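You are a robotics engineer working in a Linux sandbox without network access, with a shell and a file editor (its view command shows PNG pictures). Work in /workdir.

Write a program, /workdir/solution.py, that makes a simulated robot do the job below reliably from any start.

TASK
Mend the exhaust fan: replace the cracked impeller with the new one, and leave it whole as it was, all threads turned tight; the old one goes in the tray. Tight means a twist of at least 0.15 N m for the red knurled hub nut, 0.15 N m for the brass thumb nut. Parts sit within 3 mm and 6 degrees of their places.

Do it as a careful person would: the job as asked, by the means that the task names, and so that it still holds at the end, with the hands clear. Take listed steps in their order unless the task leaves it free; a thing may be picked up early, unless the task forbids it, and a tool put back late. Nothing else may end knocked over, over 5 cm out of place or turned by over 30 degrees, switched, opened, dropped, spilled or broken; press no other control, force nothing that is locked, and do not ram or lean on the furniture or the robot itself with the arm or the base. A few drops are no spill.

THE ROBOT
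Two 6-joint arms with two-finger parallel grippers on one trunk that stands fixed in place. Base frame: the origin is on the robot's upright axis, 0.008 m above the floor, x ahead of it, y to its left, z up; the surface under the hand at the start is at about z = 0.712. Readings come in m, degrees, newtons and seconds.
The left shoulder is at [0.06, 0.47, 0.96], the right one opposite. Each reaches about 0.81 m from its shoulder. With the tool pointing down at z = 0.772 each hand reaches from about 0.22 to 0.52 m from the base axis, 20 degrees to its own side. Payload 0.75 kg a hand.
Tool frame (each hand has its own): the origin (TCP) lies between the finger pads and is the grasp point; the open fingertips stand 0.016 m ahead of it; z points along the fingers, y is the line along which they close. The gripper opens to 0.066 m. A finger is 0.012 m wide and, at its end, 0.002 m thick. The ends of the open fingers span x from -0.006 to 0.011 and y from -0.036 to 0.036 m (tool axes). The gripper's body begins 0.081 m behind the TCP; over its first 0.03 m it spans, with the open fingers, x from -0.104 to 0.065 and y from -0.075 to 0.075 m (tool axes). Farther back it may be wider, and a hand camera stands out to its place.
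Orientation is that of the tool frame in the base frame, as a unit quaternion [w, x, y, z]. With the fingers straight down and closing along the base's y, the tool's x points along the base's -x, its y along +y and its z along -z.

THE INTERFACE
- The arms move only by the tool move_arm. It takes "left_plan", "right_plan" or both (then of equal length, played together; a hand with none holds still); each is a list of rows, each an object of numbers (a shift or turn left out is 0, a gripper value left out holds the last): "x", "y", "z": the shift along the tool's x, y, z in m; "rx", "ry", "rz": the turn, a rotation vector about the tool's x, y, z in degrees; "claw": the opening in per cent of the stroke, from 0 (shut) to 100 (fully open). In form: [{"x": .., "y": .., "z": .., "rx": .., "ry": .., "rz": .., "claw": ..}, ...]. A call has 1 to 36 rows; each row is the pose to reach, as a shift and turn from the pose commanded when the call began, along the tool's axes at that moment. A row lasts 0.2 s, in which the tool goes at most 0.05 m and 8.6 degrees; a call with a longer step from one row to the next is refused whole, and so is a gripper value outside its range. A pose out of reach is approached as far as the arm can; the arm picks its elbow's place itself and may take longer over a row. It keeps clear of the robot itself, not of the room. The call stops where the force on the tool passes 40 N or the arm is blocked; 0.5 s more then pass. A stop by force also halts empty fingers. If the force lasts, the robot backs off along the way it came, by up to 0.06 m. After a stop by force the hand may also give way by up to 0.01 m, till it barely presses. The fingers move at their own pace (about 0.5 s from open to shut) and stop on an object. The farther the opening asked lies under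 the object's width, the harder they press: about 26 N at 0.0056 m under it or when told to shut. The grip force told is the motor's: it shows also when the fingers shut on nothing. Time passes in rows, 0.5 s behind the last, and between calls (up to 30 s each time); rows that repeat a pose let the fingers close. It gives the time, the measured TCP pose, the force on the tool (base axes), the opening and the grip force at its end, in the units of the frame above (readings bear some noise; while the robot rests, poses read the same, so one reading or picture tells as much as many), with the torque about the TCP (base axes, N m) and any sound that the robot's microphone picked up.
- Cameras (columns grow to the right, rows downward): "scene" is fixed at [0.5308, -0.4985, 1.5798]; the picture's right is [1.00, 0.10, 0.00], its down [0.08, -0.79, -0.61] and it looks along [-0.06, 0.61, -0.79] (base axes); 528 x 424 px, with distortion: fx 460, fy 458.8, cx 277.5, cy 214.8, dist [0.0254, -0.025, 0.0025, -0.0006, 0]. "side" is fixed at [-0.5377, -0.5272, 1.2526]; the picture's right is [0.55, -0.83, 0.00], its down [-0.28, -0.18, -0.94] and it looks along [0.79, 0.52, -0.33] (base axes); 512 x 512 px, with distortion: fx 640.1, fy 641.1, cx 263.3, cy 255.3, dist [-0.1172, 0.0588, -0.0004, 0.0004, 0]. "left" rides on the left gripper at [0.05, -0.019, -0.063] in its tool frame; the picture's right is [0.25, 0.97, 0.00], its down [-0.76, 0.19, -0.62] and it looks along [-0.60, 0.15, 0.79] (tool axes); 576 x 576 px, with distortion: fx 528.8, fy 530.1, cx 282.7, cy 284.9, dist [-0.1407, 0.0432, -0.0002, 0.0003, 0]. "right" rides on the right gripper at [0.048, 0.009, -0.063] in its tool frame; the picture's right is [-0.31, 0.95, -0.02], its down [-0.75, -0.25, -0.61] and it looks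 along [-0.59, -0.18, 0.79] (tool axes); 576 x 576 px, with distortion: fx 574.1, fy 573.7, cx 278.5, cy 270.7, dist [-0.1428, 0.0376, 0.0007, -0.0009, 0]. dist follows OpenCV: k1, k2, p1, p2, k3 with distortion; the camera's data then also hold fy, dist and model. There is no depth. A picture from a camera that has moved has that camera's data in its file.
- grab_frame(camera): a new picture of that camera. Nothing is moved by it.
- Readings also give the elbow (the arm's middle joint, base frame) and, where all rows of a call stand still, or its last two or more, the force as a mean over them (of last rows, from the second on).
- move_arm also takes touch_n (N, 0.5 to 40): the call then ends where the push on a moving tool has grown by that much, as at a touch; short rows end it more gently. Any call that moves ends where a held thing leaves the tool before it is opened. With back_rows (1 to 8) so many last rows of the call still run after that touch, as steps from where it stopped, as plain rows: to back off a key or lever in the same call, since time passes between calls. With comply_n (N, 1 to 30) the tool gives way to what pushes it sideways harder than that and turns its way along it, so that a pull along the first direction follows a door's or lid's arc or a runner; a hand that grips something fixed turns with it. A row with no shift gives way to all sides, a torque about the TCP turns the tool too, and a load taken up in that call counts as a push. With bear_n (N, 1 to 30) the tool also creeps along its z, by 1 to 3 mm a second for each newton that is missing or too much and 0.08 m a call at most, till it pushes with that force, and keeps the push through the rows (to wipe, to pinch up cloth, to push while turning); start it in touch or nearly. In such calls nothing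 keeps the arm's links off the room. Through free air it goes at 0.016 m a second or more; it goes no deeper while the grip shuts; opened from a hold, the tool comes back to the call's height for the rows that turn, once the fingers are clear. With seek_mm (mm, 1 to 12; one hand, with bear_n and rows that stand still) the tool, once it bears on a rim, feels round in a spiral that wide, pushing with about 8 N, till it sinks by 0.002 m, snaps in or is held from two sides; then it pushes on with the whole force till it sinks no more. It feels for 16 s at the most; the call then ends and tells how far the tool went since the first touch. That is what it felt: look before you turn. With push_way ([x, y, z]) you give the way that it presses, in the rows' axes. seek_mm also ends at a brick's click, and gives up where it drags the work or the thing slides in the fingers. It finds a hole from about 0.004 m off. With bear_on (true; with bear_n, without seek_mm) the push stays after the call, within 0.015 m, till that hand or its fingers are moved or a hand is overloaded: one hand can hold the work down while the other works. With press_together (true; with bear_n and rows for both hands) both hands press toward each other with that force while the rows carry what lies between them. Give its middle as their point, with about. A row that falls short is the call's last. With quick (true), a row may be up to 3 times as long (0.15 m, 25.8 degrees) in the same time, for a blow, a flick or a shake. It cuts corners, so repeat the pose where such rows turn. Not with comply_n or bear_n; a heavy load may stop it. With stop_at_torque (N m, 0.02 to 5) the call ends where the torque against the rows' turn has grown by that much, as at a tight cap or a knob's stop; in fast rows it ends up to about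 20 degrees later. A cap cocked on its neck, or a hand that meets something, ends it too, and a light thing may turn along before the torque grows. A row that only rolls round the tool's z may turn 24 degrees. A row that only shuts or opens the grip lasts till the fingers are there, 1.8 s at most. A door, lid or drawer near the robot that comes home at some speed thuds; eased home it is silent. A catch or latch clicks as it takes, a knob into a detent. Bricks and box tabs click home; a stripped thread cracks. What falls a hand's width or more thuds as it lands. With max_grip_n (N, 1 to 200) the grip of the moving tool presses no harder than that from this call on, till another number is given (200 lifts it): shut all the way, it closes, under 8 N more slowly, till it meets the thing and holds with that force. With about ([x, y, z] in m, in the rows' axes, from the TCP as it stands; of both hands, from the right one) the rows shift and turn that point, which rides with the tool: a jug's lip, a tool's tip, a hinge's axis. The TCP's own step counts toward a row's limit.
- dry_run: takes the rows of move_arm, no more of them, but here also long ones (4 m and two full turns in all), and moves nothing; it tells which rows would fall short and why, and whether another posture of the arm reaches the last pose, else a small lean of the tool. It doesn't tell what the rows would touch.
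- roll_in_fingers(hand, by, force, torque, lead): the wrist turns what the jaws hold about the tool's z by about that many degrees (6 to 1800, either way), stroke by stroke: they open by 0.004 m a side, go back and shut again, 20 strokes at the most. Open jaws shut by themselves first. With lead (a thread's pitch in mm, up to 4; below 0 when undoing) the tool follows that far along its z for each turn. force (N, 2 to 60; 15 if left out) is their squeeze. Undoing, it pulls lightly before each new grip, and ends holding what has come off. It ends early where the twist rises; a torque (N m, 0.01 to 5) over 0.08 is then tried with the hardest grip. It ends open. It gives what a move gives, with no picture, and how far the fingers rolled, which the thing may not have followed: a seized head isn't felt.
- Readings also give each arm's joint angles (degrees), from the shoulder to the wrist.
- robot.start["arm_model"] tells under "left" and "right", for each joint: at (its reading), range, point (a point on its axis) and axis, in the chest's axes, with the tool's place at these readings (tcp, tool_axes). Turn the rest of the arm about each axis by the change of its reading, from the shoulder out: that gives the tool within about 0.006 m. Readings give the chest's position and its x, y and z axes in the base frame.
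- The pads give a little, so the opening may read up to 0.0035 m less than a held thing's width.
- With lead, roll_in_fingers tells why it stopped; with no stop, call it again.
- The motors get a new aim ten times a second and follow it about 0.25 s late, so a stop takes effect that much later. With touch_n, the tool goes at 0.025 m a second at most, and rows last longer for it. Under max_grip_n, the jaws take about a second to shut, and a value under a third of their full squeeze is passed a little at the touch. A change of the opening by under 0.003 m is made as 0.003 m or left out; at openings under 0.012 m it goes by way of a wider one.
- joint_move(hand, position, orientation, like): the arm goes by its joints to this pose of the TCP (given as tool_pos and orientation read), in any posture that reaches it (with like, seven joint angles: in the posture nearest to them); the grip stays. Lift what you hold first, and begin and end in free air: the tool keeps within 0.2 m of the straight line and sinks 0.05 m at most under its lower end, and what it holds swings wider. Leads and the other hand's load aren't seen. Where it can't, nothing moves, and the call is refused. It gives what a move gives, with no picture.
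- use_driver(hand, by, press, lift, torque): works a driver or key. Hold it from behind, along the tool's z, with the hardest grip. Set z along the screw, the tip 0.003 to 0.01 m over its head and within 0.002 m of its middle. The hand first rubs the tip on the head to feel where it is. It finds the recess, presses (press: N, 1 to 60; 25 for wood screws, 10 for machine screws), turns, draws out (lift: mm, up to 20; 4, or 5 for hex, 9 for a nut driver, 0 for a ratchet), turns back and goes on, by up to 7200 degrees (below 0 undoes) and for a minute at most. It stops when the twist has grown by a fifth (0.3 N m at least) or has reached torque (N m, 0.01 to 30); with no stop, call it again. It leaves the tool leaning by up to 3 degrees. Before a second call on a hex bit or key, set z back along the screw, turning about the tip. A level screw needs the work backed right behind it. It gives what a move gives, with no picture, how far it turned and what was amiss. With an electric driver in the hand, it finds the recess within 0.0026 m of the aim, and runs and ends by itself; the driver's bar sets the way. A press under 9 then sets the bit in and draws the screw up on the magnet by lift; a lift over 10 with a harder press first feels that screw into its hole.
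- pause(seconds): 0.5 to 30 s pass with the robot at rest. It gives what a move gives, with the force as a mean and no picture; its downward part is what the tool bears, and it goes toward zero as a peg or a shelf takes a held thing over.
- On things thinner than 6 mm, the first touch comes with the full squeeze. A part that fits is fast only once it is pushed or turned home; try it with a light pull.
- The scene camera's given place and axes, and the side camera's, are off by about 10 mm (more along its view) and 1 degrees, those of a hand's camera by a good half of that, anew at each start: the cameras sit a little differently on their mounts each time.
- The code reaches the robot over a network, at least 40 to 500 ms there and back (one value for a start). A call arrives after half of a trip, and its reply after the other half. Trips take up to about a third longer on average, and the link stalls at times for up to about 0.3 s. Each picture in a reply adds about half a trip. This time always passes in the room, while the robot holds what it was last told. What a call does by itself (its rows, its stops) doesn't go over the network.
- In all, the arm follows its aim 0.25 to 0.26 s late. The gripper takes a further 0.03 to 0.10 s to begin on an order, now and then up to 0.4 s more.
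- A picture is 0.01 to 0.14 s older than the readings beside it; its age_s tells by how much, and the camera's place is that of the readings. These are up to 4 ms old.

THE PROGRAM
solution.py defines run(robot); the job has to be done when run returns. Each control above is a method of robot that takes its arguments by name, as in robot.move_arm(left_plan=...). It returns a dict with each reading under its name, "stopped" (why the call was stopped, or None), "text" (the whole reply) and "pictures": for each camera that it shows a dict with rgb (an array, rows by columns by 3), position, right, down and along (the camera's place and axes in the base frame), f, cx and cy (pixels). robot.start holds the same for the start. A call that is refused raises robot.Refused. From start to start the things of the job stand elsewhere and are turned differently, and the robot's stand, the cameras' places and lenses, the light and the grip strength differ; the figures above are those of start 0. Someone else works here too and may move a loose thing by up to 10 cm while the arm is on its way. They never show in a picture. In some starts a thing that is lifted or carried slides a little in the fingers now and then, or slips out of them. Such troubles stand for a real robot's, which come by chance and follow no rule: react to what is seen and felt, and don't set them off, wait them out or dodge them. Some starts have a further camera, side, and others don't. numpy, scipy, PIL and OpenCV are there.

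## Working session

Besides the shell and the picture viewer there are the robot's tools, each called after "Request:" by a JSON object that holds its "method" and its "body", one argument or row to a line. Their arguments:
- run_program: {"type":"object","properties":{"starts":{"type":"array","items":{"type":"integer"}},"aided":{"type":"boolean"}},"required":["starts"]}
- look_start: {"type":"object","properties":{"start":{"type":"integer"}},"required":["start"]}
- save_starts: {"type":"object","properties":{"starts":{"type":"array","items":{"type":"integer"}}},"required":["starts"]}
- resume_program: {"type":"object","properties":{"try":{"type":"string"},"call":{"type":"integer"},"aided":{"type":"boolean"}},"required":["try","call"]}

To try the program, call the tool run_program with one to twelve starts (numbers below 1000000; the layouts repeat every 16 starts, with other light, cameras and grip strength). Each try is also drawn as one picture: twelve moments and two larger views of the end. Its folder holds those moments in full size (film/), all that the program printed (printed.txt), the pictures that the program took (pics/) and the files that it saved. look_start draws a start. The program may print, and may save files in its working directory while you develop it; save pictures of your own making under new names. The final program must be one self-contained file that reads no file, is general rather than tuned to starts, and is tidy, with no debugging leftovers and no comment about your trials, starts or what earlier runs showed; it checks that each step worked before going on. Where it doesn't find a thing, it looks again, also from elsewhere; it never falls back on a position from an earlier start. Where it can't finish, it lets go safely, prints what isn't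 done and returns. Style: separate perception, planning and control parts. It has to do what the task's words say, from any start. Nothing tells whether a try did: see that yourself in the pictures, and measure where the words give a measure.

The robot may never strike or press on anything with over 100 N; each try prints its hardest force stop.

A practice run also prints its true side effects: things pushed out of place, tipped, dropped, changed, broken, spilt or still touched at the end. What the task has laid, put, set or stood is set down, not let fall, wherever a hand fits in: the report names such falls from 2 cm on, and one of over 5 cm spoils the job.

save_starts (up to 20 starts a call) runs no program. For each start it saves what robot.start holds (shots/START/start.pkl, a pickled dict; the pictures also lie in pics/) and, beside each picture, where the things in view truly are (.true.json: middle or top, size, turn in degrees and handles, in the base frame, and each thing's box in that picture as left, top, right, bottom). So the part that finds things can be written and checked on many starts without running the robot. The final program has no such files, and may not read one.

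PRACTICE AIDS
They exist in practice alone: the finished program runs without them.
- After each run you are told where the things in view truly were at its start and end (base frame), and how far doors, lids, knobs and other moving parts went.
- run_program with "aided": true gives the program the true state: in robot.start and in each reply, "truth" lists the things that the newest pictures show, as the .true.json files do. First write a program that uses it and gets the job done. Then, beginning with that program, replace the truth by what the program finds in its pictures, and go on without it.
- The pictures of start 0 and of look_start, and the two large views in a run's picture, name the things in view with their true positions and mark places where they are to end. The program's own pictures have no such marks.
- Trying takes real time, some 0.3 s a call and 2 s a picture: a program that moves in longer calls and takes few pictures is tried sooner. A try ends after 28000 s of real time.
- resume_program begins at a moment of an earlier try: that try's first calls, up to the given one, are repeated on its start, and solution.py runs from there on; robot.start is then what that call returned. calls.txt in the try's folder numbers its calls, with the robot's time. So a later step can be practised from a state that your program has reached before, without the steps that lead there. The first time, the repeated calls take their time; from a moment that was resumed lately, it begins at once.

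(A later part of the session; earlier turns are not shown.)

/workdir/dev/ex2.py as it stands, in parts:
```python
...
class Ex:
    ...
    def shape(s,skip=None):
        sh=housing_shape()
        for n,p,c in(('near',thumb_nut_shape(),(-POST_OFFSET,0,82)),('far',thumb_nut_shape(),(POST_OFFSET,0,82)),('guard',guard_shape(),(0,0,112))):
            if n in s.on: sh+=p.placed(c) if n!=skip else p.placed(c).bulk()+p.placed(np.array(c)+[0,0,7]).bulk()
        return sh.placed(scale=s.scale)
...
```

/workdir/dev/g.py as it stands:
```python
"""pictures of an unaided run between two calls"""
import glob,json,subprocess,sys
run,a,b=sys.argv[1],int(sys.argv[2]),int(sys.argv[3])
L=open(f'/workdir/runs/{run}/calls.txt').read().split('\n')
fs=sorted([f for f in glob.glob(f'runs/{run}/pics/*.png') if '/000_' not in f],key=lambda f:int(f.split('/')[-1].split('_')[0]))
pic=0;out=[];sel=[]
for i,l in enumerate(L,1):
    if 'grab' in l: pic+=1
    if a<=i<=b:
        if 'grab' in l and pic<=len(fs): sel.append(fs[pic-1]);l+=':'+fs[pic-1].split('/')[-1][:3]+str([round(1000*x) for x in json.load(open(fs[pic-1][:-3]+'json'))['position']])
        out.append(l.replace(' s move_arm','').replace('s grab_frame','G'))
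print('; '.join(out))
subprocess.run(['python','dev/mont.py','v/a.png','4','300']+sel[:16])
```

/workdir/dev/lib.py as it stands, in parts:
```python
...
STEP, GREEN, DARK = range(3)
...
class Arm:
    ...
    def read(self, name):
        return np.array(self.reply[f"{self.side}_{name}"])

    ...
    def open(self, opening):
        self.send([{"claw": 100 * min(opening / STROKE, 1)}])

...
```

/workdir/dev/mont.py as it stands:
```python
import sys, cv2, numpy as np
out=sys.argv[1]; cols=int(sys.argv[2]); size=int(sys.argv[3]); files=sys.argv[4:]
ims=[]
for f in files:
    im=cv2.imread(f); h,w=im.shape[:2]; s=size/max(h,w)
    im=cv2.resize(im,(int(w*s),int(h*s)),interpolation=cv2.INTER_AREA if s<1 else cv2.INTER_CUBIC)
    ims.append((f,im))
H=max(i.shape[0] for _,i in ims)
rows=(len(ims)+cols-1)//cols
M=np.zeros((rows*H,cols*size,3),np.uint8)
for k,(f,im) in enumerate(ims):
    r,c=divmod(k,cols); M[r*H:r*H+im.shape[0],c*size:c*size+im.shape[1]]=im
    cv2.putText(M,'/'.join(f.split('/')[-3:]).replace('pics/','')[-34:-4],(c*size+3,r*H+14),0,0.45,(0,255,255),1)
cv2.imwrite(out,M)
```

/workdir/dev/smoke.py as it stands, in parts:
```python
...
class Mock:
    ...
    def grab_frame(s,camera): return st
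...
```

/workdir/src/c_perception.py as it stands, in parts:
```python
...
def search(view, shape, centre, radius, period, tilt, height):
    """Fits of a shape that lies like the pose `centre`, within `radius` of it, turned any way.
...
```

View /workdir/v/a.png

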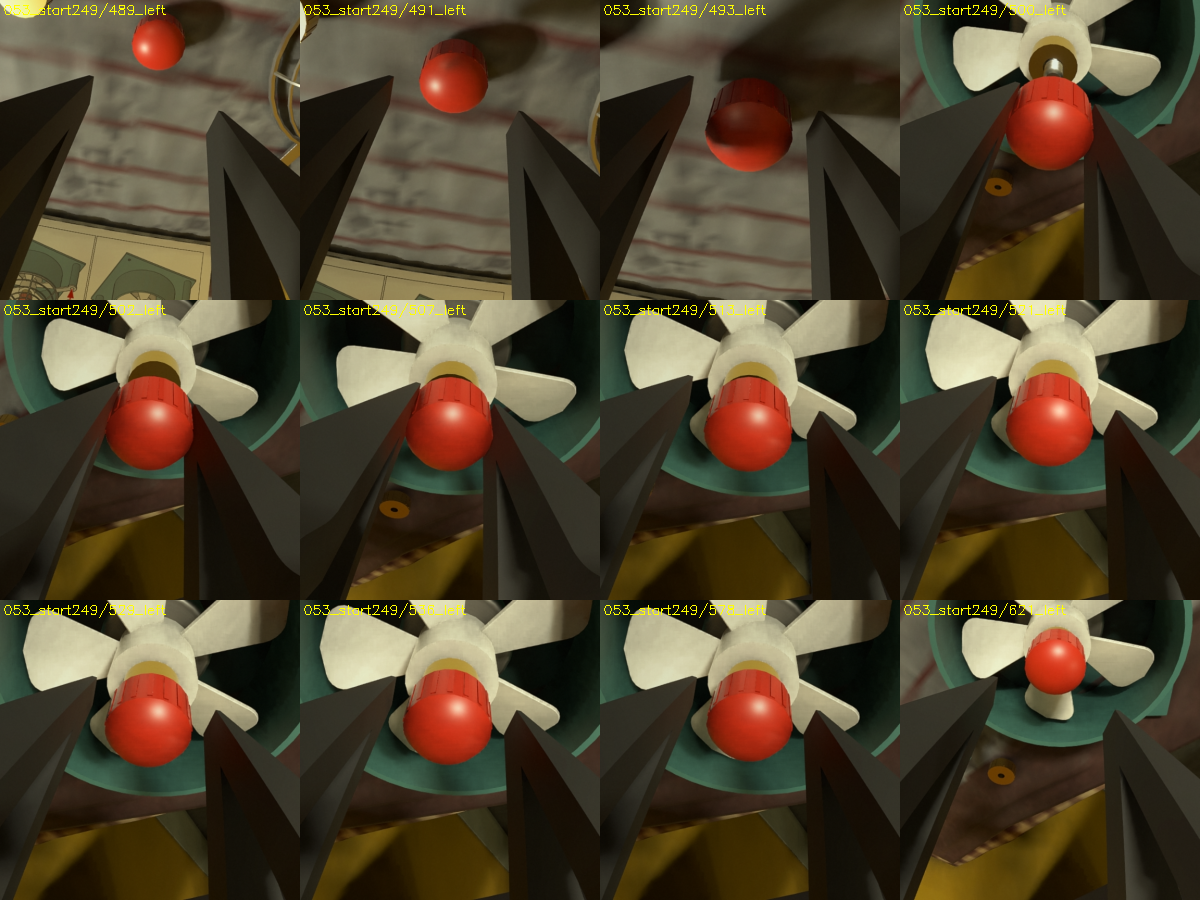

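```bash
cd /workdir; ls runs/053_start249/film; python - <<'E'
import glob,cv2,numpy as np
fs=sorted(glob.glob('runs/053_start249/film/*.png'))[:12]
ims=[]
for f in fs:
    im=cv2.imread(f);h,w=im.shape[:2]
    c=im[int(.32*h):int(.75*h),int(.17*w):int(.62*w)]
    c=np.uint8(255*(cv2.resize(c,(320,245),interpolation=cv2.INTER_CUBIC)/255)**0.7)
    cv2.putText(c,f.split('/')[-1],(3,14),0,0.45,(0,255,255));ims.append(c)
cv2.imwrite('v/a.png',np.vstack([np.hstack(ims[i:i+4]) for i in range(0,12,4)]))
E
```

```text
00_0s.png
01_57s.png
02_145s.png
03_236s.png
04_331s.png
05_521s.png
06_720s.png
07_1060s.png
08_1237s.png
09_1530s.png
10_1791s.png
11_2143s.png
```

View /workdir/v/a.png

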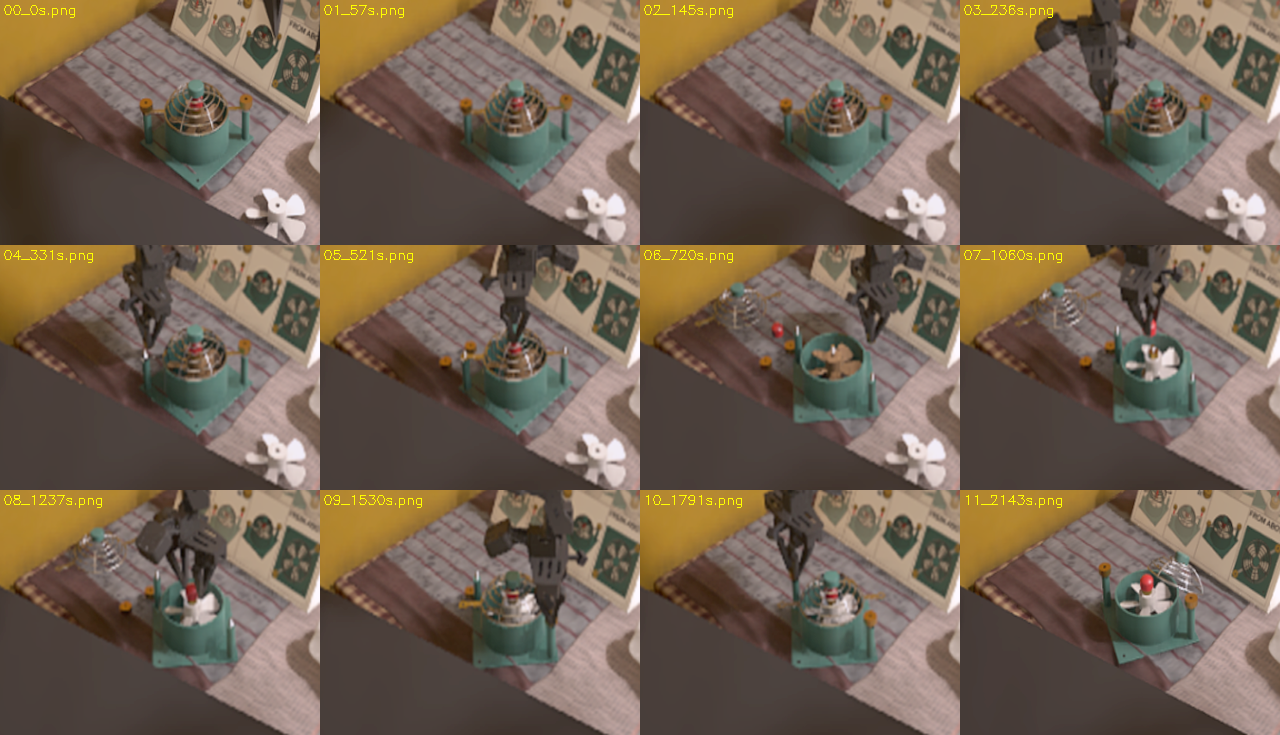

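```bash
cd /workdir; awk '$2>505 && $2<725' runs/053_start249/calls.txt | sed -n '1p;$p'; a=$(awk '$2>512{print $1; exit}' runs/053_start249/calls.txt); python dev/g.py 053_start249 $a $((a+62))
```

```text
202 505.4 s move_arm
301 724.4 s move_arm
205 513.7; 206 514.2 G:241[346, 193, 967]; 207 517.5; 208 518.0 G:243[347, 191, 931]; 209 521.1; 210 521.6 G:246[348, 191, 903]; 211 524.0; 212 527.1; 213 527.6 G:249[348, 191, 916]; 214 531.3; 215 531.8 G:251[347, 191, 930]; 216 532.8 s dry_run; 217 538.2; 218 538.7 G:254[410, 479, 857]; 219 542.4; 220 545.0; 221 546.4; 222 547.7; 223 550.7; 224 551.2 G:261[411, 478, 879]; 225 556.7; 226 557.2 G:263[291, 229, 931]; 227 561.7; 228 562.1 G:265[337, 183, 942]; 229 565.6; 230 566.0 G:267[338, 183, 905]; 231 569.1; 232 569.6 G:269[338, 184, 877]; 233 572.2; 234 572.7 G:271[440, 136, 876]; 235 574.4; 236 576.5; 237 577.9; 238 579.3; 239 580.6; 240 582.8; 241 586.6; 242 588.0; 243 591.9; 244 592.4 G:282[440, 136, 877]; 245 595.0; 246 597.1; 247 601.7; 248 603.0; 249 607.0; 250 607.5 G:288[440, 136, 877]; 251 609.9; 252 613.9; 253 615.5; 254 619.5; 255 619.9 G:294[440, 136, 877]; 256 622.2; 257 626.1; 258 627.3; 259 631.3; 260 631.7 G:299[439, 137, 877]; 261 634.2; 262 636.4; 263 640.5; 264 641.8; 265 645.8; 266 646.3 G:305[438, 139, 881]; 267 648.7
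```

View /workdir/v/a.png

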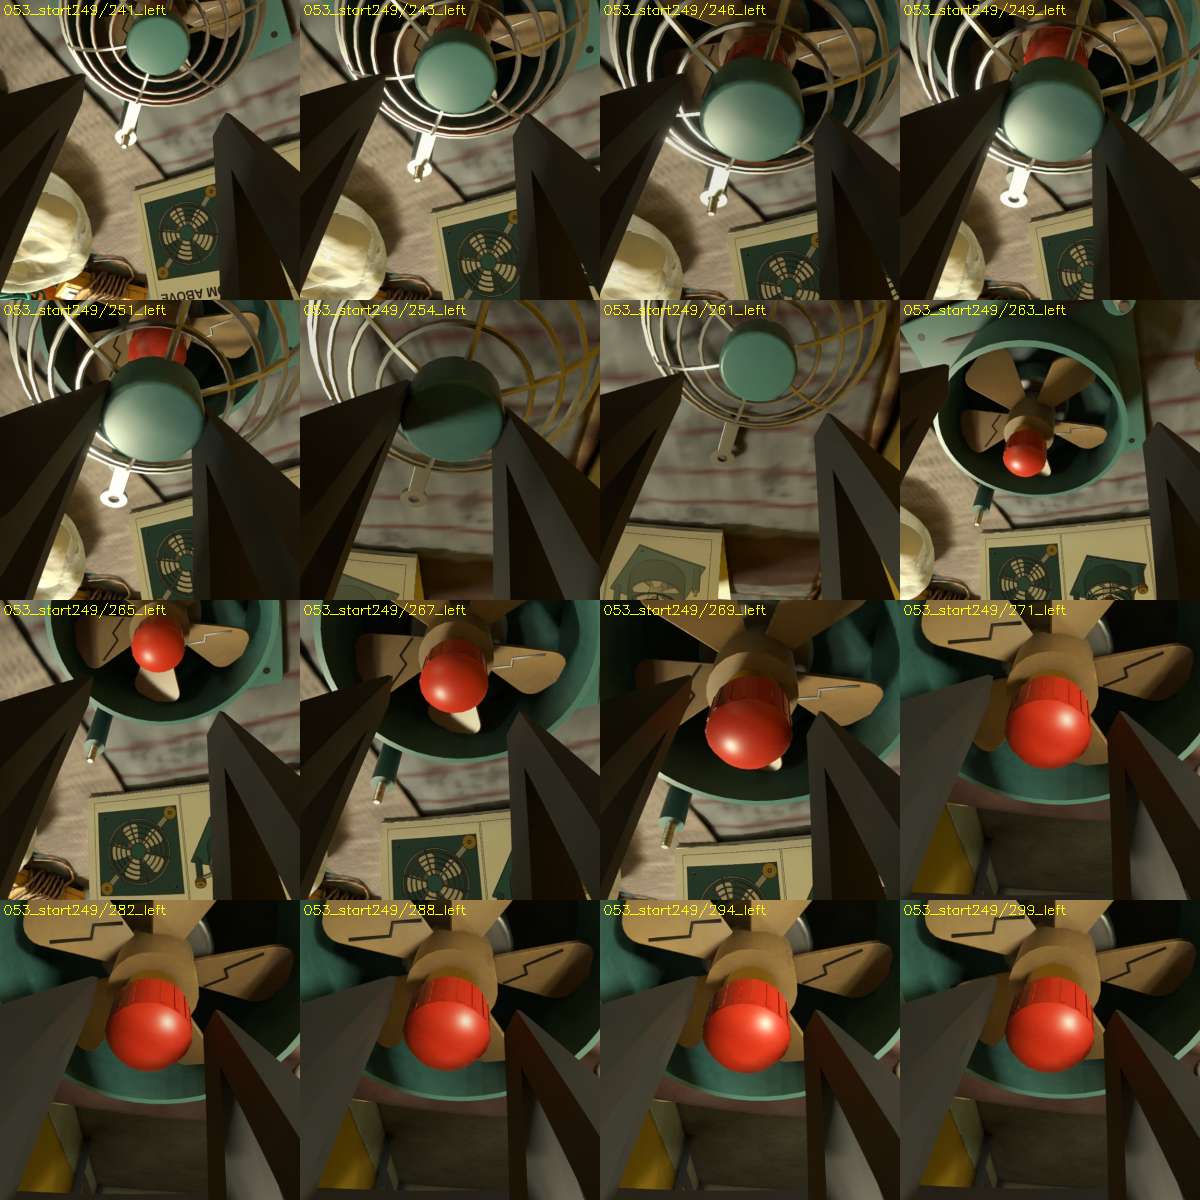

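```bash
cd /workdir; python dev/g.py 053_start249 259 312
```

```text
259 631.3; 260 631.7 G:299[439, 137, 877]; 261 634.2; 262 636.4; 263 640.5; 264 641.8; 265 645.8; 266 646.3 G:305[438, 139, 881]; 267 648.7; 268 652.7; 269 654.1; 270 658.1; 271 658.5 G:311[439, 138, 882]; 272 661.0; 273 663.1; 274 664.7; 275 668.5; 276 671.6; 277 672.1 G:317[421, 112, 895]; 278 673.1 s dry_run; 279 678.5; 280 681.9; 281 682.3 G:322[388, 347, 820]; 282 686.0; 283 687.4; 284 688.8; 285 691.7; 286 692.2 G:327[388, 348, 841]; 287 697.3; 288 697.8 G:329[337, 184, 933]; 289 701.1; 290 701.6 G:331[337, 185, 895]; 291 704.7; 292 705.2 G:333[337, 185, 867]; 293 707.0; 294 710.2; 295 710.7 G:336[337, 185, 881]; 296 714.6; 297 715.1 G:338[337, 186, 899]; 298 716.0 s dry_run; 299 720.2; 300 720.7 G:342[462, 166, 821]; 301 724.4; 302 725.7; 303 726.9; 304 729.9; 305 730.3 G:347[461, 167, 839]; 306 735.4; 307 735.9 G:349[290, 231, 932]; 308 740.8; 309 741.2 G:351[328, 156, 918]; 310 744.6; 311 745.1 G:353[330, 155, 882]; 312 748.2
```

View /workdir/v/a.png

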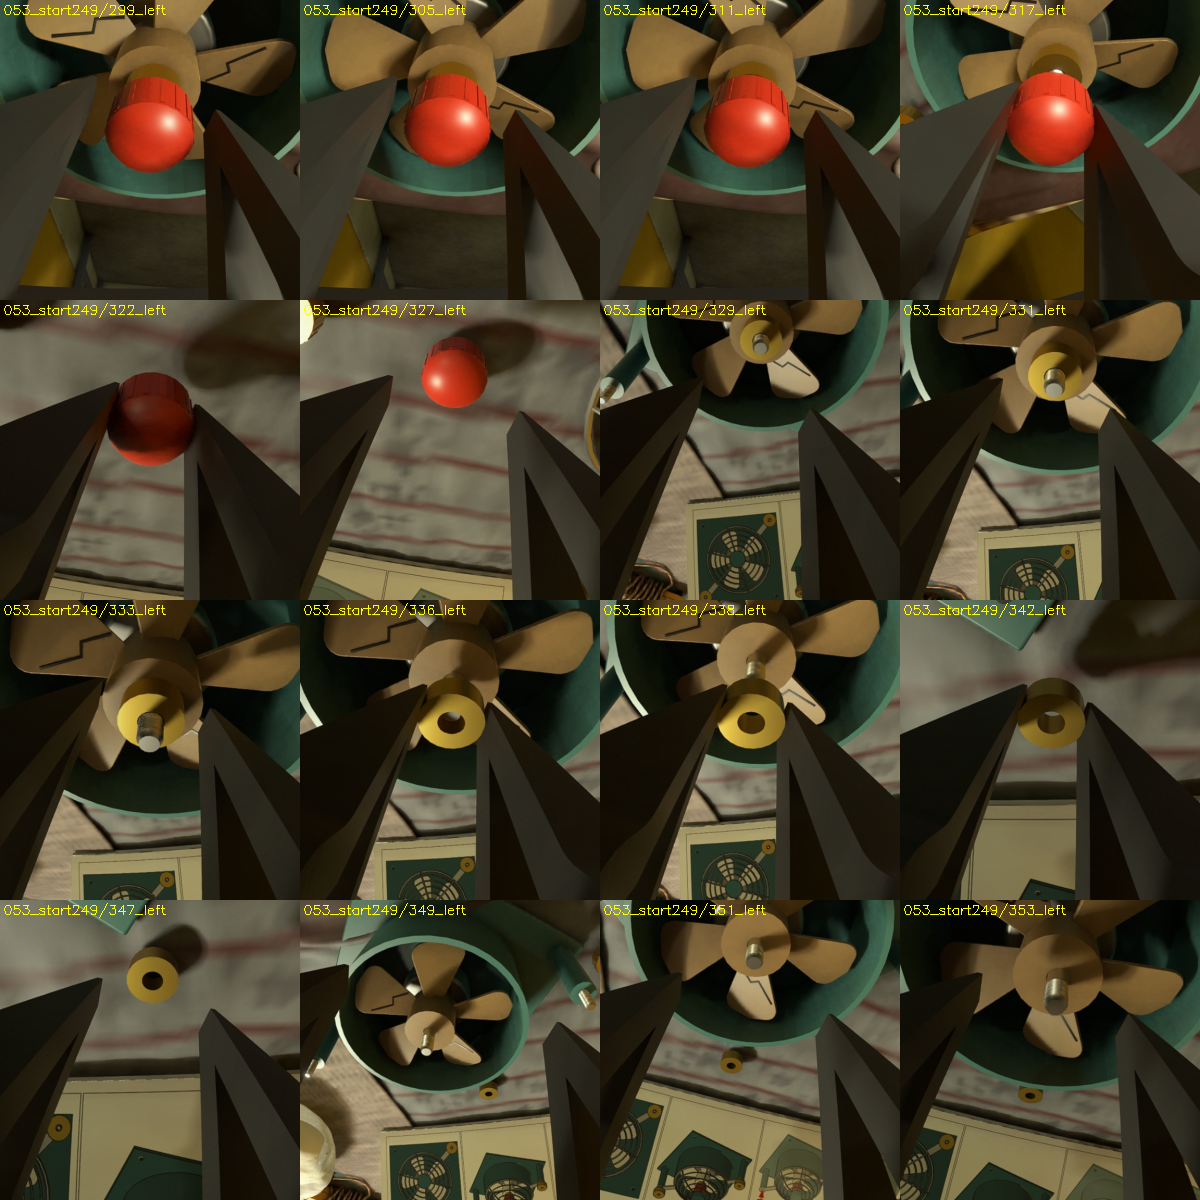

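```bash
cd /workdir; cat src/e_control.py
```

```text
# ======================================================================================
# Control
# ======================================================================================

STROKE = 66 * MM
FAST, SLOW, CREEP = 30 * MM, 8 * MM, 2.5 * MM


class Setback(Exception):
    """A step did not work out; it may be tried again."""


class Stopped(Setback):
    """A move has ended before its goal."""


class Arm:
    """One arm with its hand and camera. It makes up for the sag and friction of the joints."""

    ROWS = 36
    JOINTS = [0, 1, 3, 4, 5, 6]

    def __init__(self, robot, side):
        self.robot, self.side, self.reply = robot, side, robot.start
        angles, points, axes = (np.array(robot.start["arm_model"][side][name])[self.JOINTS]
                                for name in ("at", "point", "axis"))
        self.senses = np.r_[np.ones(5), -np.sign(axes[5] @ self.reading[:3, 2])]
        self.nominal = Kinematics(self.senses * angles * DEG,
                                  points + robot.start["chest position"],
                                  self.senses[:, None] * unit(axes), self.reading)
        self.chain = self.nominal
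        self.joints = self.chain.home
        self.aim = self.reading
        self.sag, self.drag = np.zeros(6), np.zeros(6)
        self.load, self.hold = None, None
        self.mount = inverse(self.reading) @ View(robot.start["pictures"][side]).camera

    # ---- readings

    def read(self, name):
        return np.array(self.reply[f"{self.side}_{name}"])

    @property
    def reading(self):
        quaternion = np.roll(self.read("orientation"), -1)
        return pose_of(self.read("tool_pos"), Rotation.from_quat(quaternion).as_matrix())

    @property
    def pose(self):
        """The hand's pose by the chain as the camera has calibrated it."""
        return self.chain.forward(self.joints)[0]

    @property
    def opening(self):
        return float(self.read("gripper_width"))

    @property
    def twist(self):
        """The torque against a clockwise roll, the joint's own friction included."""
        return -self.read("wrist_torque") @ self.reading[:3, 2]

    @property
    def holding(self):
        return abs(self.opening - self.load.width + 1.5 * MM) < 5 * MM

    @property
    def runs_true(self):
        """Whether the load's axis is about the one that the hand rolls round."""
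        return abs(self.hold[0, 3]) < 3.5 * MM and -self.hold[2, 2] > np.cos(6 * DEG)

    def hand_for(self, pose):
        """Where the hand has to be for its load to have this pose."""
        return pose @ inverse(self.hold)

    def photograph(self):
        view = View(self.robot.grab_frame(camera=self.side)["pictures"][self.side])
        view.camera = self.pose @ self.mount
        return view

    def placed(self, view, joints, opening):
        """A view as taken at these joint angles, without the fingers."""
        pose = self.chain.forward(joints)[0]
        view.camera = pose @ self.mount
        return view.without(finger_hulls(opening), pose)

    def look(self):
        return self.placed(self.photograph(), self.joints, self.opening)

    # ---- moves

    def call(self, control, **arguments):
        try:
            self.reply = control(**arguments)
        except self.robot.Refused as refusal:
            self.aim = self.aim_for(self.joints)
            raise Setback(f"a move was refused: {refusal}") from None
        angles = self.senses * self.read("joint angles")[self.JOINTS] * DEG
        self.joints = self.nominal.solve(self.reading, angles)

    def send(self, rows, **options):
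        self.call(self.robot.move_arm, **{f"{self.side}_plan": rows}, **options)
        if self.reply["stopped"]:
            self.aim = self.reading
            raise Stopped(self.reply["stopped"])

    def rows(self, aims):
        """The rows for a series of poses; their turns may grow past half a circle."""
        rows, turned = [], np.zeros(3)
        for step in inverse(self.aim) @ np.array(aims):
            short = turn_vector(step)
            wrapped = np.linalg.norm(short - turned) > np.pi
            turned = short - 2 * np.pi * unit(short) * wrapped
            numbers = np.r_[step[:3, 3], turned / DEG]
            rows.append(dict(zip(("x", "y", "z", "rx", "ry", "rz"), numbers.tolist())))
        return rows

    def play(self, aims, claw=None):
        """Commands a series of poses, one for each row."""
        while aims:
            rows = self.rows(list(takewhile(
                lambda aim: np.linalg.norm(gap(self.aim, aim)[3:]) < 120 * DEG, aims[:self.ROWS])))
            if claw is not None:
                rows[0]["claw"] = claw
            self.aim, aims = aims[len(rows) - 1], aims[len(rows):]
            self.send(rows)
            if "out of reach" in self.reply["text"]:
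                self.anchor()
                raise Setback("the hand does not get there")

    def reaches(self, goal):
        """Asks the robot whether the hand gets to a pose, with a little room toward the trunk."""
        path = self.chain.straight_path(self.joints, shifted(goal, (-4 * MM, 0, 0)), FAST)
        rows = self.rows([self.aim_for(joints) for joints in path[::-5][::-1]])
        try:
            return "in reach" in self.robot.dry_run(**{f"{self.side}_plan": rows})["text"]
        except self.robot.Refused:
            return False

    def aim_for(self, joints, directions=0.0):
        """The pose to command so that joints which move in these directions get there."""
        middle, half = self.chain.slack(joints)
        return self.nominal.forward(joints + middle + self.sag + directions * (half + self.drag))[0]

    def anchor(self):
        """In free air: commands an absolute pose, so that the aim is known exactly."""
        self.aim = self.aim_for(self.joints)
        quaternion = np.roll(Rotation.from_matrix(self.aim[:3, :3]).as_quat(), 1)
        self.call(self.robot.joint_move, hand=self.side, position=self.aim[:3, 3].tolist(),
                  orientation=quaternion.tolist())

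    def move(self, *goals, stride=FAST, opening=None, free=True):
        """Goes along straight lines. Moves through free air teach how much the joints sag."""
        path = [self.joints]
        for goal in goals:
            path += self.chain.straight_path(path[-1], goal, stride)
        self.follow(path, opening, free)

    def trim(self, step):
        """Shifts and turns the hand a little by the wrist alone, which is finer than the arm."""
        level = [0, 1, 5]
        change = np.linalg.solve(self.chain.forward(self.joints)[1][level, 3:], step[level])
        self.follow([self.joints, self.joints + np.r_[0, 0, 0, change]])

    def follow(self, path, opening=None, free=True):
        path.insert(-1, 0.3 * path[-2] + 0.7 * path[-1])
        directions, aims = np.zeros(6), []
        for before, after in zip(path, path[1:]):
            directions = np.clip(directions + (after - before) / (0.12 * DEG), -1, 1)
            if not aims:
                aims.append(self.aim_for(before, directions))
            aims.append(self.aim_for(after, directions))
        aims = self.subdivided(aims) + [aims[-1]] * 2 + [self.aim_for(path[-1])]
        self.play(aims, None if opening is None else 100 * opening / STROKE)
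        if free:
            self.learn(path[-1], directions)

    def learn(self, wanted, directions):
        shortfall = np.clip(wanted - self.joints, -1.5 * DEG, 1.5 * DEG)
        self.sag += 0.3 * shortfall
        self.drag += 0.12 * shortfall * directions

    def travel(self, goal, level, opening=None):
        """Goes up, across at no less than the given height, and down."""
        up, across = (self.chain.within_reach(shifted(pose, max(level - pose[2, 3], 0) * UP))
                      for pose in (self.pose, goal))
        self.move(up, up, across, across, self.chain.within_reach(goal), opening=opening)

    def subdivided(self, aims):
        """The poses, with more in between where a row would be too long."""
        result = []
        for before, after in zip([self.aim] + aims, aims):
            step = gap(before, after)
            length, angle = np.linalg.norm(step.reshape(2, 3), axis=1)
            count = int(max(length / 0.047, angle / (8 * DEG))) + 1
            result += [nudged(before, step * (k + 1) / count) for k in range(count)]
        return result

    def settle(self, goal, tolerance=0.8 * MM):
        """Corrects until the readings show the goal; heights count half."""
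        for _ in range(4):
            miss = gap(self.pose, goal)
            if abs(miss[2]) > 1.6 * tolerance or np.linalg.norm(miss[:2]) > 2.5 * MM:
                self.move(goal, stride=SLOW)
            elif np.linalg.norm(miss[:2]) > tolerance:
                self.trim(miss)

    def press(self, depth):
        """Aims that far below the hand with the shoulder alone; a depth of 0 eases off."""
        path = [self.chain.swung(self.joints, drop)
                for drop in np.linspace(0, depth, 2 + int(abs(depth) / CREEP))]
        directions = np.sign(path[-1] - self.joints)
        self.play(self.subdivided([self.aim_for(joints, directions) for joints in path]))

    def touch_down(self, goal, depth, span):
        """Comes down on a pose by the shoulder alone, whose lag then cannot push the hand aside.

        Points as far as `span` beside the hand have to land well too.
        """
        chain = self.chain
        above = chain.forward(chain.swung(chain.solve(goal, self.joints), -4.5 * MM))[0]
        self.move(above, stride=SLOW)
        self.settle(above, 1.8 * MM)
        for tolerance in np.linspace(0.35, 0.85, 7) * MM:
            miss = gap(chain.forward(chain.swung(self.joints, (self.pose - goal)[2, 3]))[0], goal)
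            if np.linalg.norm(miss[:2]) + span * abs(miss[5]) < tolerance:
                break
            self.trim(miss)
        self.press((self.pose - goal)[2, 3] + depth)

    def grip(self, force):
        self.send([{"claw": 0}], max_grip_n=force)

    def open(self, opening):
        self.send([{"claw": 100 * min(opening / STROKE, 1)}])

    def roll(self, angle, pitch=0.0):
        """Rolls clockwise about the fingers' axis, following a thread of that pitch."""
        count, advance = int(abs(angle) / (23.5 * DEG)) + 1, pitch * angle / (2 * np.pi)
        self.aim = self.aim @ upright(advance * UP, angle)
        self.send([{"rz": share * angle / DEG, "z": share * advance}
                   for share in np.arange(1, count + 1) / count])

    def roll_to(self, angle, pitch=0.0):
        """Rolls to an angle that is counted clockwise from the middle of the joint's range."""
        self.roll(angle + self.joints[5], pitch)
```

```bash
cd /workdir; cat > solution.py <<'E'
import os
assert os.path.exists('/workdir/dev/lib.py') and open('/workdir/dev/lib.py').read()
def run(robot):
    s = robot.start
    print({k: s[k] for k in s if k.startswith('left_') and 'elbow' not in k})
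    r = robot.grab_frame(camera='scene')
    for t in r['truth']:
        if any(w in str(t.get('name', t)) for w in ('green exhaust', 'hub nut', 'cracked')): print(t)
    raise RuntimeError('probe only')
E
```

```text
(no output)
```

Request:
{"method": "resume_program", "body": {
  "try": "053_start249",
  "call": 262,
  "aided": true
}}

```text
start 249: the program crashed; ended at 637 s after 1 calls; force stops 0; side effects: fan spinner is still touched; picture: runs/054_start249/film.png
truly, at the start (base frame, m): new impeller middle [0.308, -0.063, 0.736], turned -103.0 degrees; brass collar middle [0.386, 0.152, 0.786], turned -102.0 degrees; wire guard middle [0.386, 0.152, 0.804], turned -57.0 degrees; red knurled hub nut middle [0.386, 0.152, 0.8], turned -102.0 degrees; brass thumb nut middle [0.335, 0.232, 0.792], turned -102.0 degrees; brass thumb nut middle [0.438, 0.072, 0.792], turned -102.0 degrees; cracked impeller middle [0.386, 0.149, 0.767], turned -102.0 degrees; fan scrap top [0.253, -0.24, 0.726], turned -118.0 degrees; wide yellow tape roll middle [0.496, -0.152, 0.754], turned -103.0 degrees; batten holder middle [0.44, -0.207, 0.743], turned -103.0 degrees; see-through carrier bag middle [0.451, -0.263, 0.778]; green exhaust fan middle [0.386, 0.152, 0.761], turned -102.0 degrees; tray middle [0.253, -0.24, 0.731], turned -118.0 degrees; batten holder middle [0.422, -0.273, 0.743], turned -103.0 degrees; ceiling rose middle [0.514, -0.269, 0.778], turned -103.0 degrees; ceiling rose middle [0.546, -0.205, 0.738], turned -103.0 degrees
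truly, at the end (base frame, m): new impeller middle [0.308, -0.063, 0.736], turned -103.0 degrees; brass collar middle [0.384, 0.155, 0.786], turned -102.0 degrees; wire guard middle [0.462, 0.464, 0.745], turned -29.0 degrees; red knurled hub nut middle [0.384, 0.155, 0.804], turned 133.0 degrees; brass thumb nut middle [0.413, 0.284, 0.73], turned 129.0 degrees; brass thumb nut middle [0.352, 0.302, 0.73], turned 145.0 degrees; cracked impeller middle [0.383, 0.152, 0.767], turned -102.0 degrees; fan scrap top [0.253, -0.24, 0.726], turned -118.0 degrees; green exhaust fan middle [0.384, 0.155, 0.761], turned -102.0 degrees; exhaust fan leaflet middle [0.679, 0.16, 0.855], turned -104.0 degrees; lead's lamp holder middle [0.375, -0.465, 0.739], turned 131.0 degrees; lamp holder push bar middle [0.377, -0.468, 0.739], slid to -0.003 (shut -0.003, open 0.003); screw box middle [0.415, -0.344, 0.739], turned -97.0 degrees; holder box middle [0.414, -0.589, 0.754], turned -103.0 degrees; wide yellow tape roll middle [0.496, -0.152, 0.754], turned -103.0 degrees; see-through carrier bag middle [0.451, -0.263, 0.778]
truly, parts that move: lamp holder push bar slides from -3 (shut) to 3 (open) mm: -3 at the start, -3 to -3 on the way, -3 at the end
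{'left_tool_pos': [0.3851, 0.1549, 0.8144], 'left_orientation': [-0.014, 0.964, -0.265, 0.002], 'left_force': [1.3, -0.4, -1.6], 'left_mean force': [0.56, -0.29, -1.92], 'left_wrist_torque': [-0.02, -0.02, 0.01], 'left_gripper_width': 0.0227, 'left_grasp_force': 7.6, 'left_joint angles': [44.8, 31.5, 0.0, 93.1, -1.9, 55.9, -165.1]}
{'name': 'red knurled hub nut', 'centre': [0.384, 0.155, 0.804], 'size': [0.025, 0.025, 0.019], 'yaw': 133.0, 'tilt': 0, 'foot_top_z': [0.795, 0.814]}
{'name': 'cracked impeller', 'centre': [0.383, 0.152, 0.767], 'size': [0.104, 0.106, 0.028], 'yaw': -102.0, 'tilt': 0, 'foot_top_z': [0.753, 0.781]}
{'name': 'green exhaust fan', 'centre': [0.384, 0.155, 0.761], 'size': [0.161, 0.161, 0.078], 'yaw': -102.0, 'tilt': 0, 'foot_top_z': [0.722, 0.8]}
Traceback (most recent call last):
  File "solution.py", line 9, in run
    raise RuntimeError('probe only')
RuntimeError: probe only
```

Request:
{"method": "resume_program", "body": {
  "try": "053_start249",
  "call": 263,
  "aided": true
}}

```text
start 249: the program crashed; ended at 641 s after 1 calls; force stops 0; side effects: fan spinner is still touched; picture: runs/055_start249/film.png
truly, at the start (base frame, m): new impeller middle [0.308, -0.063, 0.736], turned -103.0 degrees; brass collar middle [0.386, 0.152, 0.786], turned -102.0 degrees; wire guard middle [0.386, 0.152, 0.804], turned -57.0 degrees; red knurled hub nut middle [0.386, 0.152, 0.8], turned -102.0 degrees; brass thumb nut middle [0.335, 0.232, 0.792], turned -102.0 degrees; brass thumb nut middle [0.438, 0.072, 0.792], turned -102.0 degrees; cracked impeller middle [0.386, 0.149, 0.767], turned -102.0 degrees; fan scrap top [0.253, -0.24, 0.726], turned -118.0 degrees; wide yellow tape roll middle [0.496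, -0.152, 0.754], turned -103.0 degrees; batten holder middle [0.44, -0.207, 0.743], turned -103.0 degrees; see-through carrier bag middle [0.451, -0.263, 0.778]; green exhaust fan middle [0.386, 0.152, 0.761], turned -102.0 degrees; tray middle [0.253, -0.24, 0.731], turned -118.0 degrees; batten holder middle [0.422, -0.273, 0.743], turned -103.0 degrees; ceiling rose middle [0.514, -0.269, 0.778], turned -103.0 degrees; ceiling rose middle [0.546, -0.205, 0.738], turned -103.0 degrees
truly, at the end (base frame, m): new impeller middle [0.308, -0.063, 0.736], turned -103.0 degrees; brass collar middle [0.383, 0.156, 0.786], turned -144.0 degrees; wire guard middle [0.462, 0.464, 0.745], turned -29.0 degrees; red knurled hub nut middle [0.383, 0.156, 0.804], turned 103.0 degrees; brass thumb nut middle [0.413, 0.284, 0.73], turned 129.0 degrees; brass thumb nut middle [0.352, 0.302, 0.73], turned 145.0 degrees; cracked impeller middle [0.381, 0.155, 0.767], turned -144.0 degrees; fan scrap top [0.253, -0.24, 0.726], turned -118.0 degrees; green exhaust fan middle [0.383, 0.156, 0.761], turned -144.0 degrees; exhaust fan leaflet middle [0.679, 0.16, 0.855], turned -104.0 degrees; lead's lamp holder middle [0.375, -0.465, 0.739], turned 131.0 degrees; lamp holder push bar middle [0.377, -0.468, 0.739], slid to -0.003 (shut -0.003, open 0.003); screw box middle [0.415, -0.344, 0.739], turned -97.0 degrees; holder box middle [0.414, -0.589, 0.754], turned -103.0 degrees; wide yellow tape roll middle [0.496, -0.152, 0.754], turned -103.0 degrees; see-through carrier bag middle [0.451, -0.263, 0.778]
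truly, parts that move: lamp holder push bar slides from -3 (shut) to 3 (open) mm: -3 at the start, -3 to -3 on the way, -3 at the end
{'left_tool_pos': [0.3844, 0.1559, 0.8143], 'left_orientation': [-0.015, 0.865, -0.501, -0.003], 'left_force': [2.0, -1.2, -1.7], 'left_wrist_torque': [0.07, 0.09, -0.01], 'left_gripper_width': 0.0227, 'left_grasp_force': 7.7, 'left_joint angles': [44.8, 31.5, 0.0, 93.1, -1.9, 56.1, 165.6]}
{'name': 'red knurled hub nut', 'centre': [0.383, 0.156, 0.804], 'size': [0.025, 0.025, 0.019], 'yaw': 103.0, 'tilt': 0, 'foot_top_z': [0.795, 0.814]}
{'name': 'cracked impeller', 'centre': [0.381, 0.155, 0.767], 'size': [0.104, 0.106, 0.028], 'yaw': -144.0, 'tilt': 0, 'foot_top_z': [0.752, 0.781]}
{'name': 'green exhaust fan', 'centre': [0.383, 0.156, 0.761], 'size': [0.161, 0.161, 0.078], 'yaw': -144.0, 'tilt': 0, 'foot_top_z': [0.722, 0.8]}
Traceback (most recent call last):
  File "solution.py", line 9, in run
    raise RuntimeError('probe only')
RuntimeError: probe only
```

```bash
cd /workdir; cp /tmp/final_053.py solution.py; cat dev/wrapper.py; cat dev/hook.py; cat dev/drops.py
```

```text
import sys; sys.path.insert(0,'/workdir/dev')
from hook import go
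def run(robot): go(robot)
import sys,traceback
from tools import *
import lib
KEY={'near thumb nut':'thumb','far thumb nut':'thumb','guard':'guard','hub nut':'hub','collar':'collar','cracked impeller':'cracked','new impeller':'new imp','fan':'green ex','tray':'tray'}
def install(spy,J):
    def P(*a): print(spy.n,*a)
    def wrap_(cls,name,before=None,after=None):
        f=getattr(cls,name)
        def g(*a,**k):
            c=before(*a,**k) if before else None;r=f(*a,**k)
            if after: after(c,r,*a,**k)
            return r
        setattr(cls,name,g)
    def state(j):
        b=j.bench
        return b and dict(scale=b.scale,table=b.table,things={t.name:(t.pose,t.on_pin,getattr(t,'rise',0),getattr(t,'seat',0)) for t in b.parts+[b.fan,b.tray]},load=j.arm.load and j.arm.load.name,hold=j.arm.hold)
    wrap_(Arm,'photograph',None,lambda c,r,a:keep(spy,a,'',state=state(J[0])))
    last=[None]
    wrap_(lib,'locate',None,lambda c,r,v,sh,e,*a,**k:last.__setitem__(0,(r,e)))
    def fitinfo():
        r,e=last[0];return '%s %.2f/%d'%(g6(gap(e,r.pose)),r.share,r.count)
    def logged(name,f):
        old=getattr(Job,name)
        def g(j,*a,**k):
            try: return old(j,*a,**k)
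            finally:
                try:
                    t=f(j,*a,**k)
                    if t: P(t)
                except Exception as e: P('log error',repr(e))
        setattr(Job,name,g)
    def tell(t,pose=None):
        pose=t.pose if pose is None else pose
        for x in spy.truth: x.setdefault('centre',x.get('top'))
        if pose is None or not spy.true(KEY[t.name]): return ''
        x=min(spy.true(KEY[t.name]),key=lambda x:np.linalg.norm(x['centre']-pose[:3,3]));return 'T%s y%d t%d'%([round(v*1000) for v in x['centre'][:2]+x['foot_top_z'][:1]],x['yaw'],x['tilt'])
    logged('see',lambda j,t,d,*a,**k:'   see %s %s %s'%(t.name,fitinfo(),tell(t))+(' rise %.2f'%((t.pose-j.bench.above_seat(t,0))[2,3]*1000) if t.on_pin else ''))
    logged('look_past_load',lambda j:j.arm.load and '   held %s w%.1f F%s %s'%(fitinfo(),j.arm.opening*1000,j.arm.read('force'),tell(j.arm.load)))
    wrap_(Job,'offset_from_seat',None,lambda c,r,j,*d:P('   offset',mm(r),'travel',mm(j.arm.load.travel)))
    logged('find_fingers',lambda j,p:'mount %s %s'%(mm(j.arm.mount[:3,3]),fitinfo()))
    wrap_(lib,'calibrate',None,lambda c,r,ch,m,s,*a,**k:P('cal',len(s),'%.2f/%d'%s[-1].fit[2:],'size %.3f'%(r.size*.96),mm(r.landmark[:3,3]),((ch.home-r.chain.home)/DEG).round(1),'misfit %.1f'%r.misfit.std(),[round(t['size'][0]/.17,3) for t in spy.true('green ex') if 'size' in t]))
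    wrap_(Bench,'scan',None,lambda c,r,b,v,t,*a:r and P('   scan',t.name,*['%s t%d %.2f/%d'%((f.pose[:3,3]*1000).round().astype(int),tilt_of(f.pose)/DEG,*f[2:]) for f in r[:1]],tell(t,r[0].pose)))
    wrap_(Arm,'settle',lambda *a,**k:spy.n,lambda c,r,a,g,*x,**k:spy.n>c and P('   settle',spy.n-c,g6(gap(g,a.pose))))
    wrap_(Arm,'move',None,lambda c,r,a,*g,**k:(k.get('free')==False or np.linalg.norm(gap(g[-1],a.pose)[:3])>.006) and P('   moved',g6(gap(g[-1],a.pose)),'F',a.read('force')))
    j0=[0]
    wrap_(Arm,'move',lambda a,*g,**k:j0.__setitem__(0,a.joints))
    wrap_(Arm,'learn',lambda a,w,d:pickle.dump(dict(n=spy.n,side=a.side,before=j0[0],wanted=w,after=a.joints,d=d,sag=a.sag.copy(),drag=a.drag.copy(),slack=a.chain.slack(w),pose=a.pose,load=a.load and a.load.name),open('moves.pkl','ab')))
    wrap_(Arm,'press',None,lambda c,r,a,d:d and P('   press',a.read('force')))
    wrap_(Arm,'roll',None,lambda c,r,a,an,*g,**k:abs(an)<11*DEG and print('%.2f'%a.twist,end=' '))
    for n in('approach','take','runs_down','tightens','thread_on','set_down','sits_home','find','pick_up','let_go','lower','unscrew','withdraw','pull_off'):
        wrap_(Job,n,(lambda n:lambda j,*a,**k:P(n,j.arm.side[0],*[getattr(x,'name',None) or (round(x/DEG) if np.ndim(x)==0 and n!='spin' else mm(x[:3,3]) if np.ndim(x)==2 else x) for x in a]))(n))
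    wrap_(Job,'choose_grip',None,lambda c,r,j,p,a,l,pl:P('   grip',p.name,a.side[0],r and (np.array(r)/DEG).round()))
    wrap_(Job,'finds_on_pin',None,lambda c,r,j,p:r and P('   on pin',p.name,fitinfo(),mm(p.rise)))
    wrap_(Arm,'reaches',None,lambda c,r,a,g:r or P('   no reach',mm(g[:3,3]),round(yaw_of(g)/DEG)))
    wrap_(Job,'draws_in',lambda j,n:j.arm.pose[2,3],lambda c,r,j,n:P('   drew',mm(c-j.arm.pose[2,3]),r))
    vs=[]
    wrap_(Floor,'__init__',lambda f,views,h:vs.__setitem__(slice(None),views))
    wrap_(lib,'plan_parking',None,lambda c,r,f,ch,b,w:cv2.imwrite('floor.png',floor_picture(f,vs[::-1],b,r,w)))
def go(robot,until=None,extra=None):
    sys.stdout=open('out.txt','w',buffering=1)
    try:
        first=0;spy=Spy(robot)
        if robot.start.get('clock',1)>0:
            f=sorted(glob.glob('/workdir/runs/*/state_*_%.1f.pkl'%robot.start['clock']))[-1];print('resumed',f)
            job,first,spy.n=pickle.load(open(f,'rb'));job.left.robot=job.right.robot=spy
            fresh=Bench(job.bench.scale)
            for a,b in zip(job.bench.parts+[job.bench.fan,job.bench.tray],fresh.parts+[fresh.fan,fresh.tray]):
                for k,v in vars(b).items():
                    if k not in('pose','on_pin','rise','seat','engaged','thread') or not hasattr(a,k): setattr(a,k,v)
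            for k,v in vars(fresh).items(): vars(job.bench).setdefault(k,v)
        else: job=Job(spy)
        install(spy,[job])
        if os.path.exists('/tmp/patch.py'): exec(open('/tmp/patch.py').read())
        if extra and extra(job,spy): return
        for k,(name,step) in enumerate(job.steps()):
            if k<first: continue
            if k>first:
                c=spy.pause(seconds=.5)['clock'];pickle.dump((job,k,spy.n),open('state_%d_%.1f.pkl'%(spy.n,c),'wb'))
            print('=== STEP',spy.n,name,'(%.0fs)'%(time.time()-spy.t0))
            if until and until in name: return
            if not job.attempt(step): print('FAILED',name);break
        else: print('FINISHED')
        job.finish()
    except Exception: traceback.print_exc(file=sys.stdout)
"""practice only: lets large parts fall near the fan"""
import sys; sys.path.insert(0,'/workdir/dev')
from tools import *
import lib,hook
def extra(job,spy):
    rng=np.random.default_rng(int(1e5*abs(sum(spy.start['pictures']['scene']['position']))))
    state={'r':None};left={}
    play,bring,find=Arm.play,Job.bring,Job.find
    def bring2(j,goal):
        p=j.arm.load;key=(p.name,j.step)
        state['r']=rng.uniform(.012,.1) if p.period and left.setdefault(key,2 if 'fit' in j.step else 1) and 'tray' not in j.step else None;state['key']=key
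        try: bring(j,goal)
        finally: state['r']=None
    def play2(a,aims,claw=None):
        r=state['r']
        if r:
            d=[distance(x,job.bench.fan.pose)-r for x in aims];i=next((i for i in range(len(d)) if d[i]*d[0]<0),None)
        if not r or i is None: return play(a,aims,claw)
        left[state['key']]-=1
        play(a,aims[:max(i-8,0)]);seg=aims[max(i-8,0):i+2];rows=a.rows(seg);rows[max(len(rows)-3,0)]['claw']=100*(a.load.width+8*MM)/STROKE;a.aim=seg[-1];a.send(rows)
        spy.grab_frame(camera='scene');print(spy.n,'DROPPED',a.load.name,round(1000*r),spy.tell(a.load.name,'green exhaust'))
        raise Stopped('dropped')
    def find2(j,t):
        try: find(j,t)
        except Lost:
            if t.period: raise RuntimeError('NOT FOUND '+t.name)
            raise
    steps=Job.steps
    def steps2(j):
        for name,s in steps(j):
            if name=='fit the far thumb nut': return
            j.step=name;yield name,s
    samples=Floor.samples
    Floor.samples=lambda f,near:samples(f,near)[:4]
    Arm.play,Job.bring,Job.find,Job.steps=play2,bring2,find2,steps2
def run(robot): hook.go(robot,extra=extra)
```

```bash
cd /workdir; python - <<'E'
import glob,re
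n=0;big=[]
for f in sorted(glob.glob('runs/0[3-5]*/out.txt')):
    step='';last=None;seen=False
    for l in open(f):
        if l.startswith('=== STEP'): step=re.sub(r'=== STEP \d+ | \(.*','',l.strip()); seen|='collar' in step
        m=re.search(r'see fan .* y(-?\d+) t',l)
        if m:
            y=int(m[1])
            if last is not None and abs((y-last+180)%360-180)>=4 and 'reach' not in step and 'slide' not in step: big.append((f.split('/')[1],l.split()[0],step,y-last))
            last=y
    n+=seen
print(n,len(big));print(*big,sep='\n')
E
grep -n "ROLL_LIMIT =\|TRUNK_FRONT\b.*=\|WRIST_REACH =" src/*.py | head; grep -n "def gap" -A6 src/a_geometry.py; grep -n "def nudged" -A5 src/a_geometry.py; grep -n "def quality" -A5 src/c_perception.py; ls /tmp/patch.py
```

```text
106 25
('032_start109', '159', 'take off the near thumb nut', 6)
('032_start109', '378', 'take off the hub nut', 4)
('032_start109', '991', 'fit the near thumb nut', -4)
('033_start50', '374', 'take off the hub nut', 26)
('033_start50', '393', 'take off the hub nut', 7)
('033_start63', '275', 'take off the far thumb nut', 5)
('034_start69', '304', 'take off the hub nut', 28)
('034_start72', '281', 'take off the far thumb nut', -4)
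('038_start66', '337', 'take off the hub nut', 12)
('038_start71', '296', 'take off the hub nut', 7)
('038_start87', '155', 'take off the near thumb nut', 9)
('043_start128', '69', '', -9)
('043_start129', '83', '', -21)
('043_start133', '83', '', 18)
('043_start134', '62', '', 8)
('043_start135', '107', '', 10)
('043_start135', '974', 'fit the near thumb nut', -4)
('043_start136', '84', '', 7)
('043_start137', '65', '', -11)
('043_start137', '366', 'take off the hub nut', 6)
('043_start138', '133', '', -13)
('043_start140', '69', '', -19)
('043_start141', '62', '', 13)
('043_start142', '83', '', -9)
('043_start142', '400', 'take off the hub nut', 9)
src/d_planning.py:7:WRIST_REACH = 0.588
src/d_planning.py:8:TRUNK_FRONT, TRUNK_END = 0.25, 0.57
src/d_planning.py:10:ROLL_LIMIT = 166 * DEG
98:def gap(start, end):
99-    """The step that nudges start to end."""
100-    return np.r_[end[:3, 3] - start[:3, 3], turn_vector(end[:3, :3] @ start[:3, :3].T)]
101-
102-
103-def distance(first, second):
104-    """How far apart two poses are, seen from above."""
93:def nudged(pose, step):
94-    """The pose shifted by step[:3] and turned about its own origin by step[3:], in outer axes."""
95-    return pose_of(pose[:3, 3] + step[:3], turn(step[3:]) @ pose[:3, :3])
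96-
97-
98-def gap(start, end):
207:def quality(fit):
208-    return fit.count * fit.share ** 2
209-
210-
211-def best_of(fits):
212-    return max(fits, key=quality, default=Fit(None, None, 0.0, 0))ls: cannot access '/tmp/patch.py': No such file or directory
```

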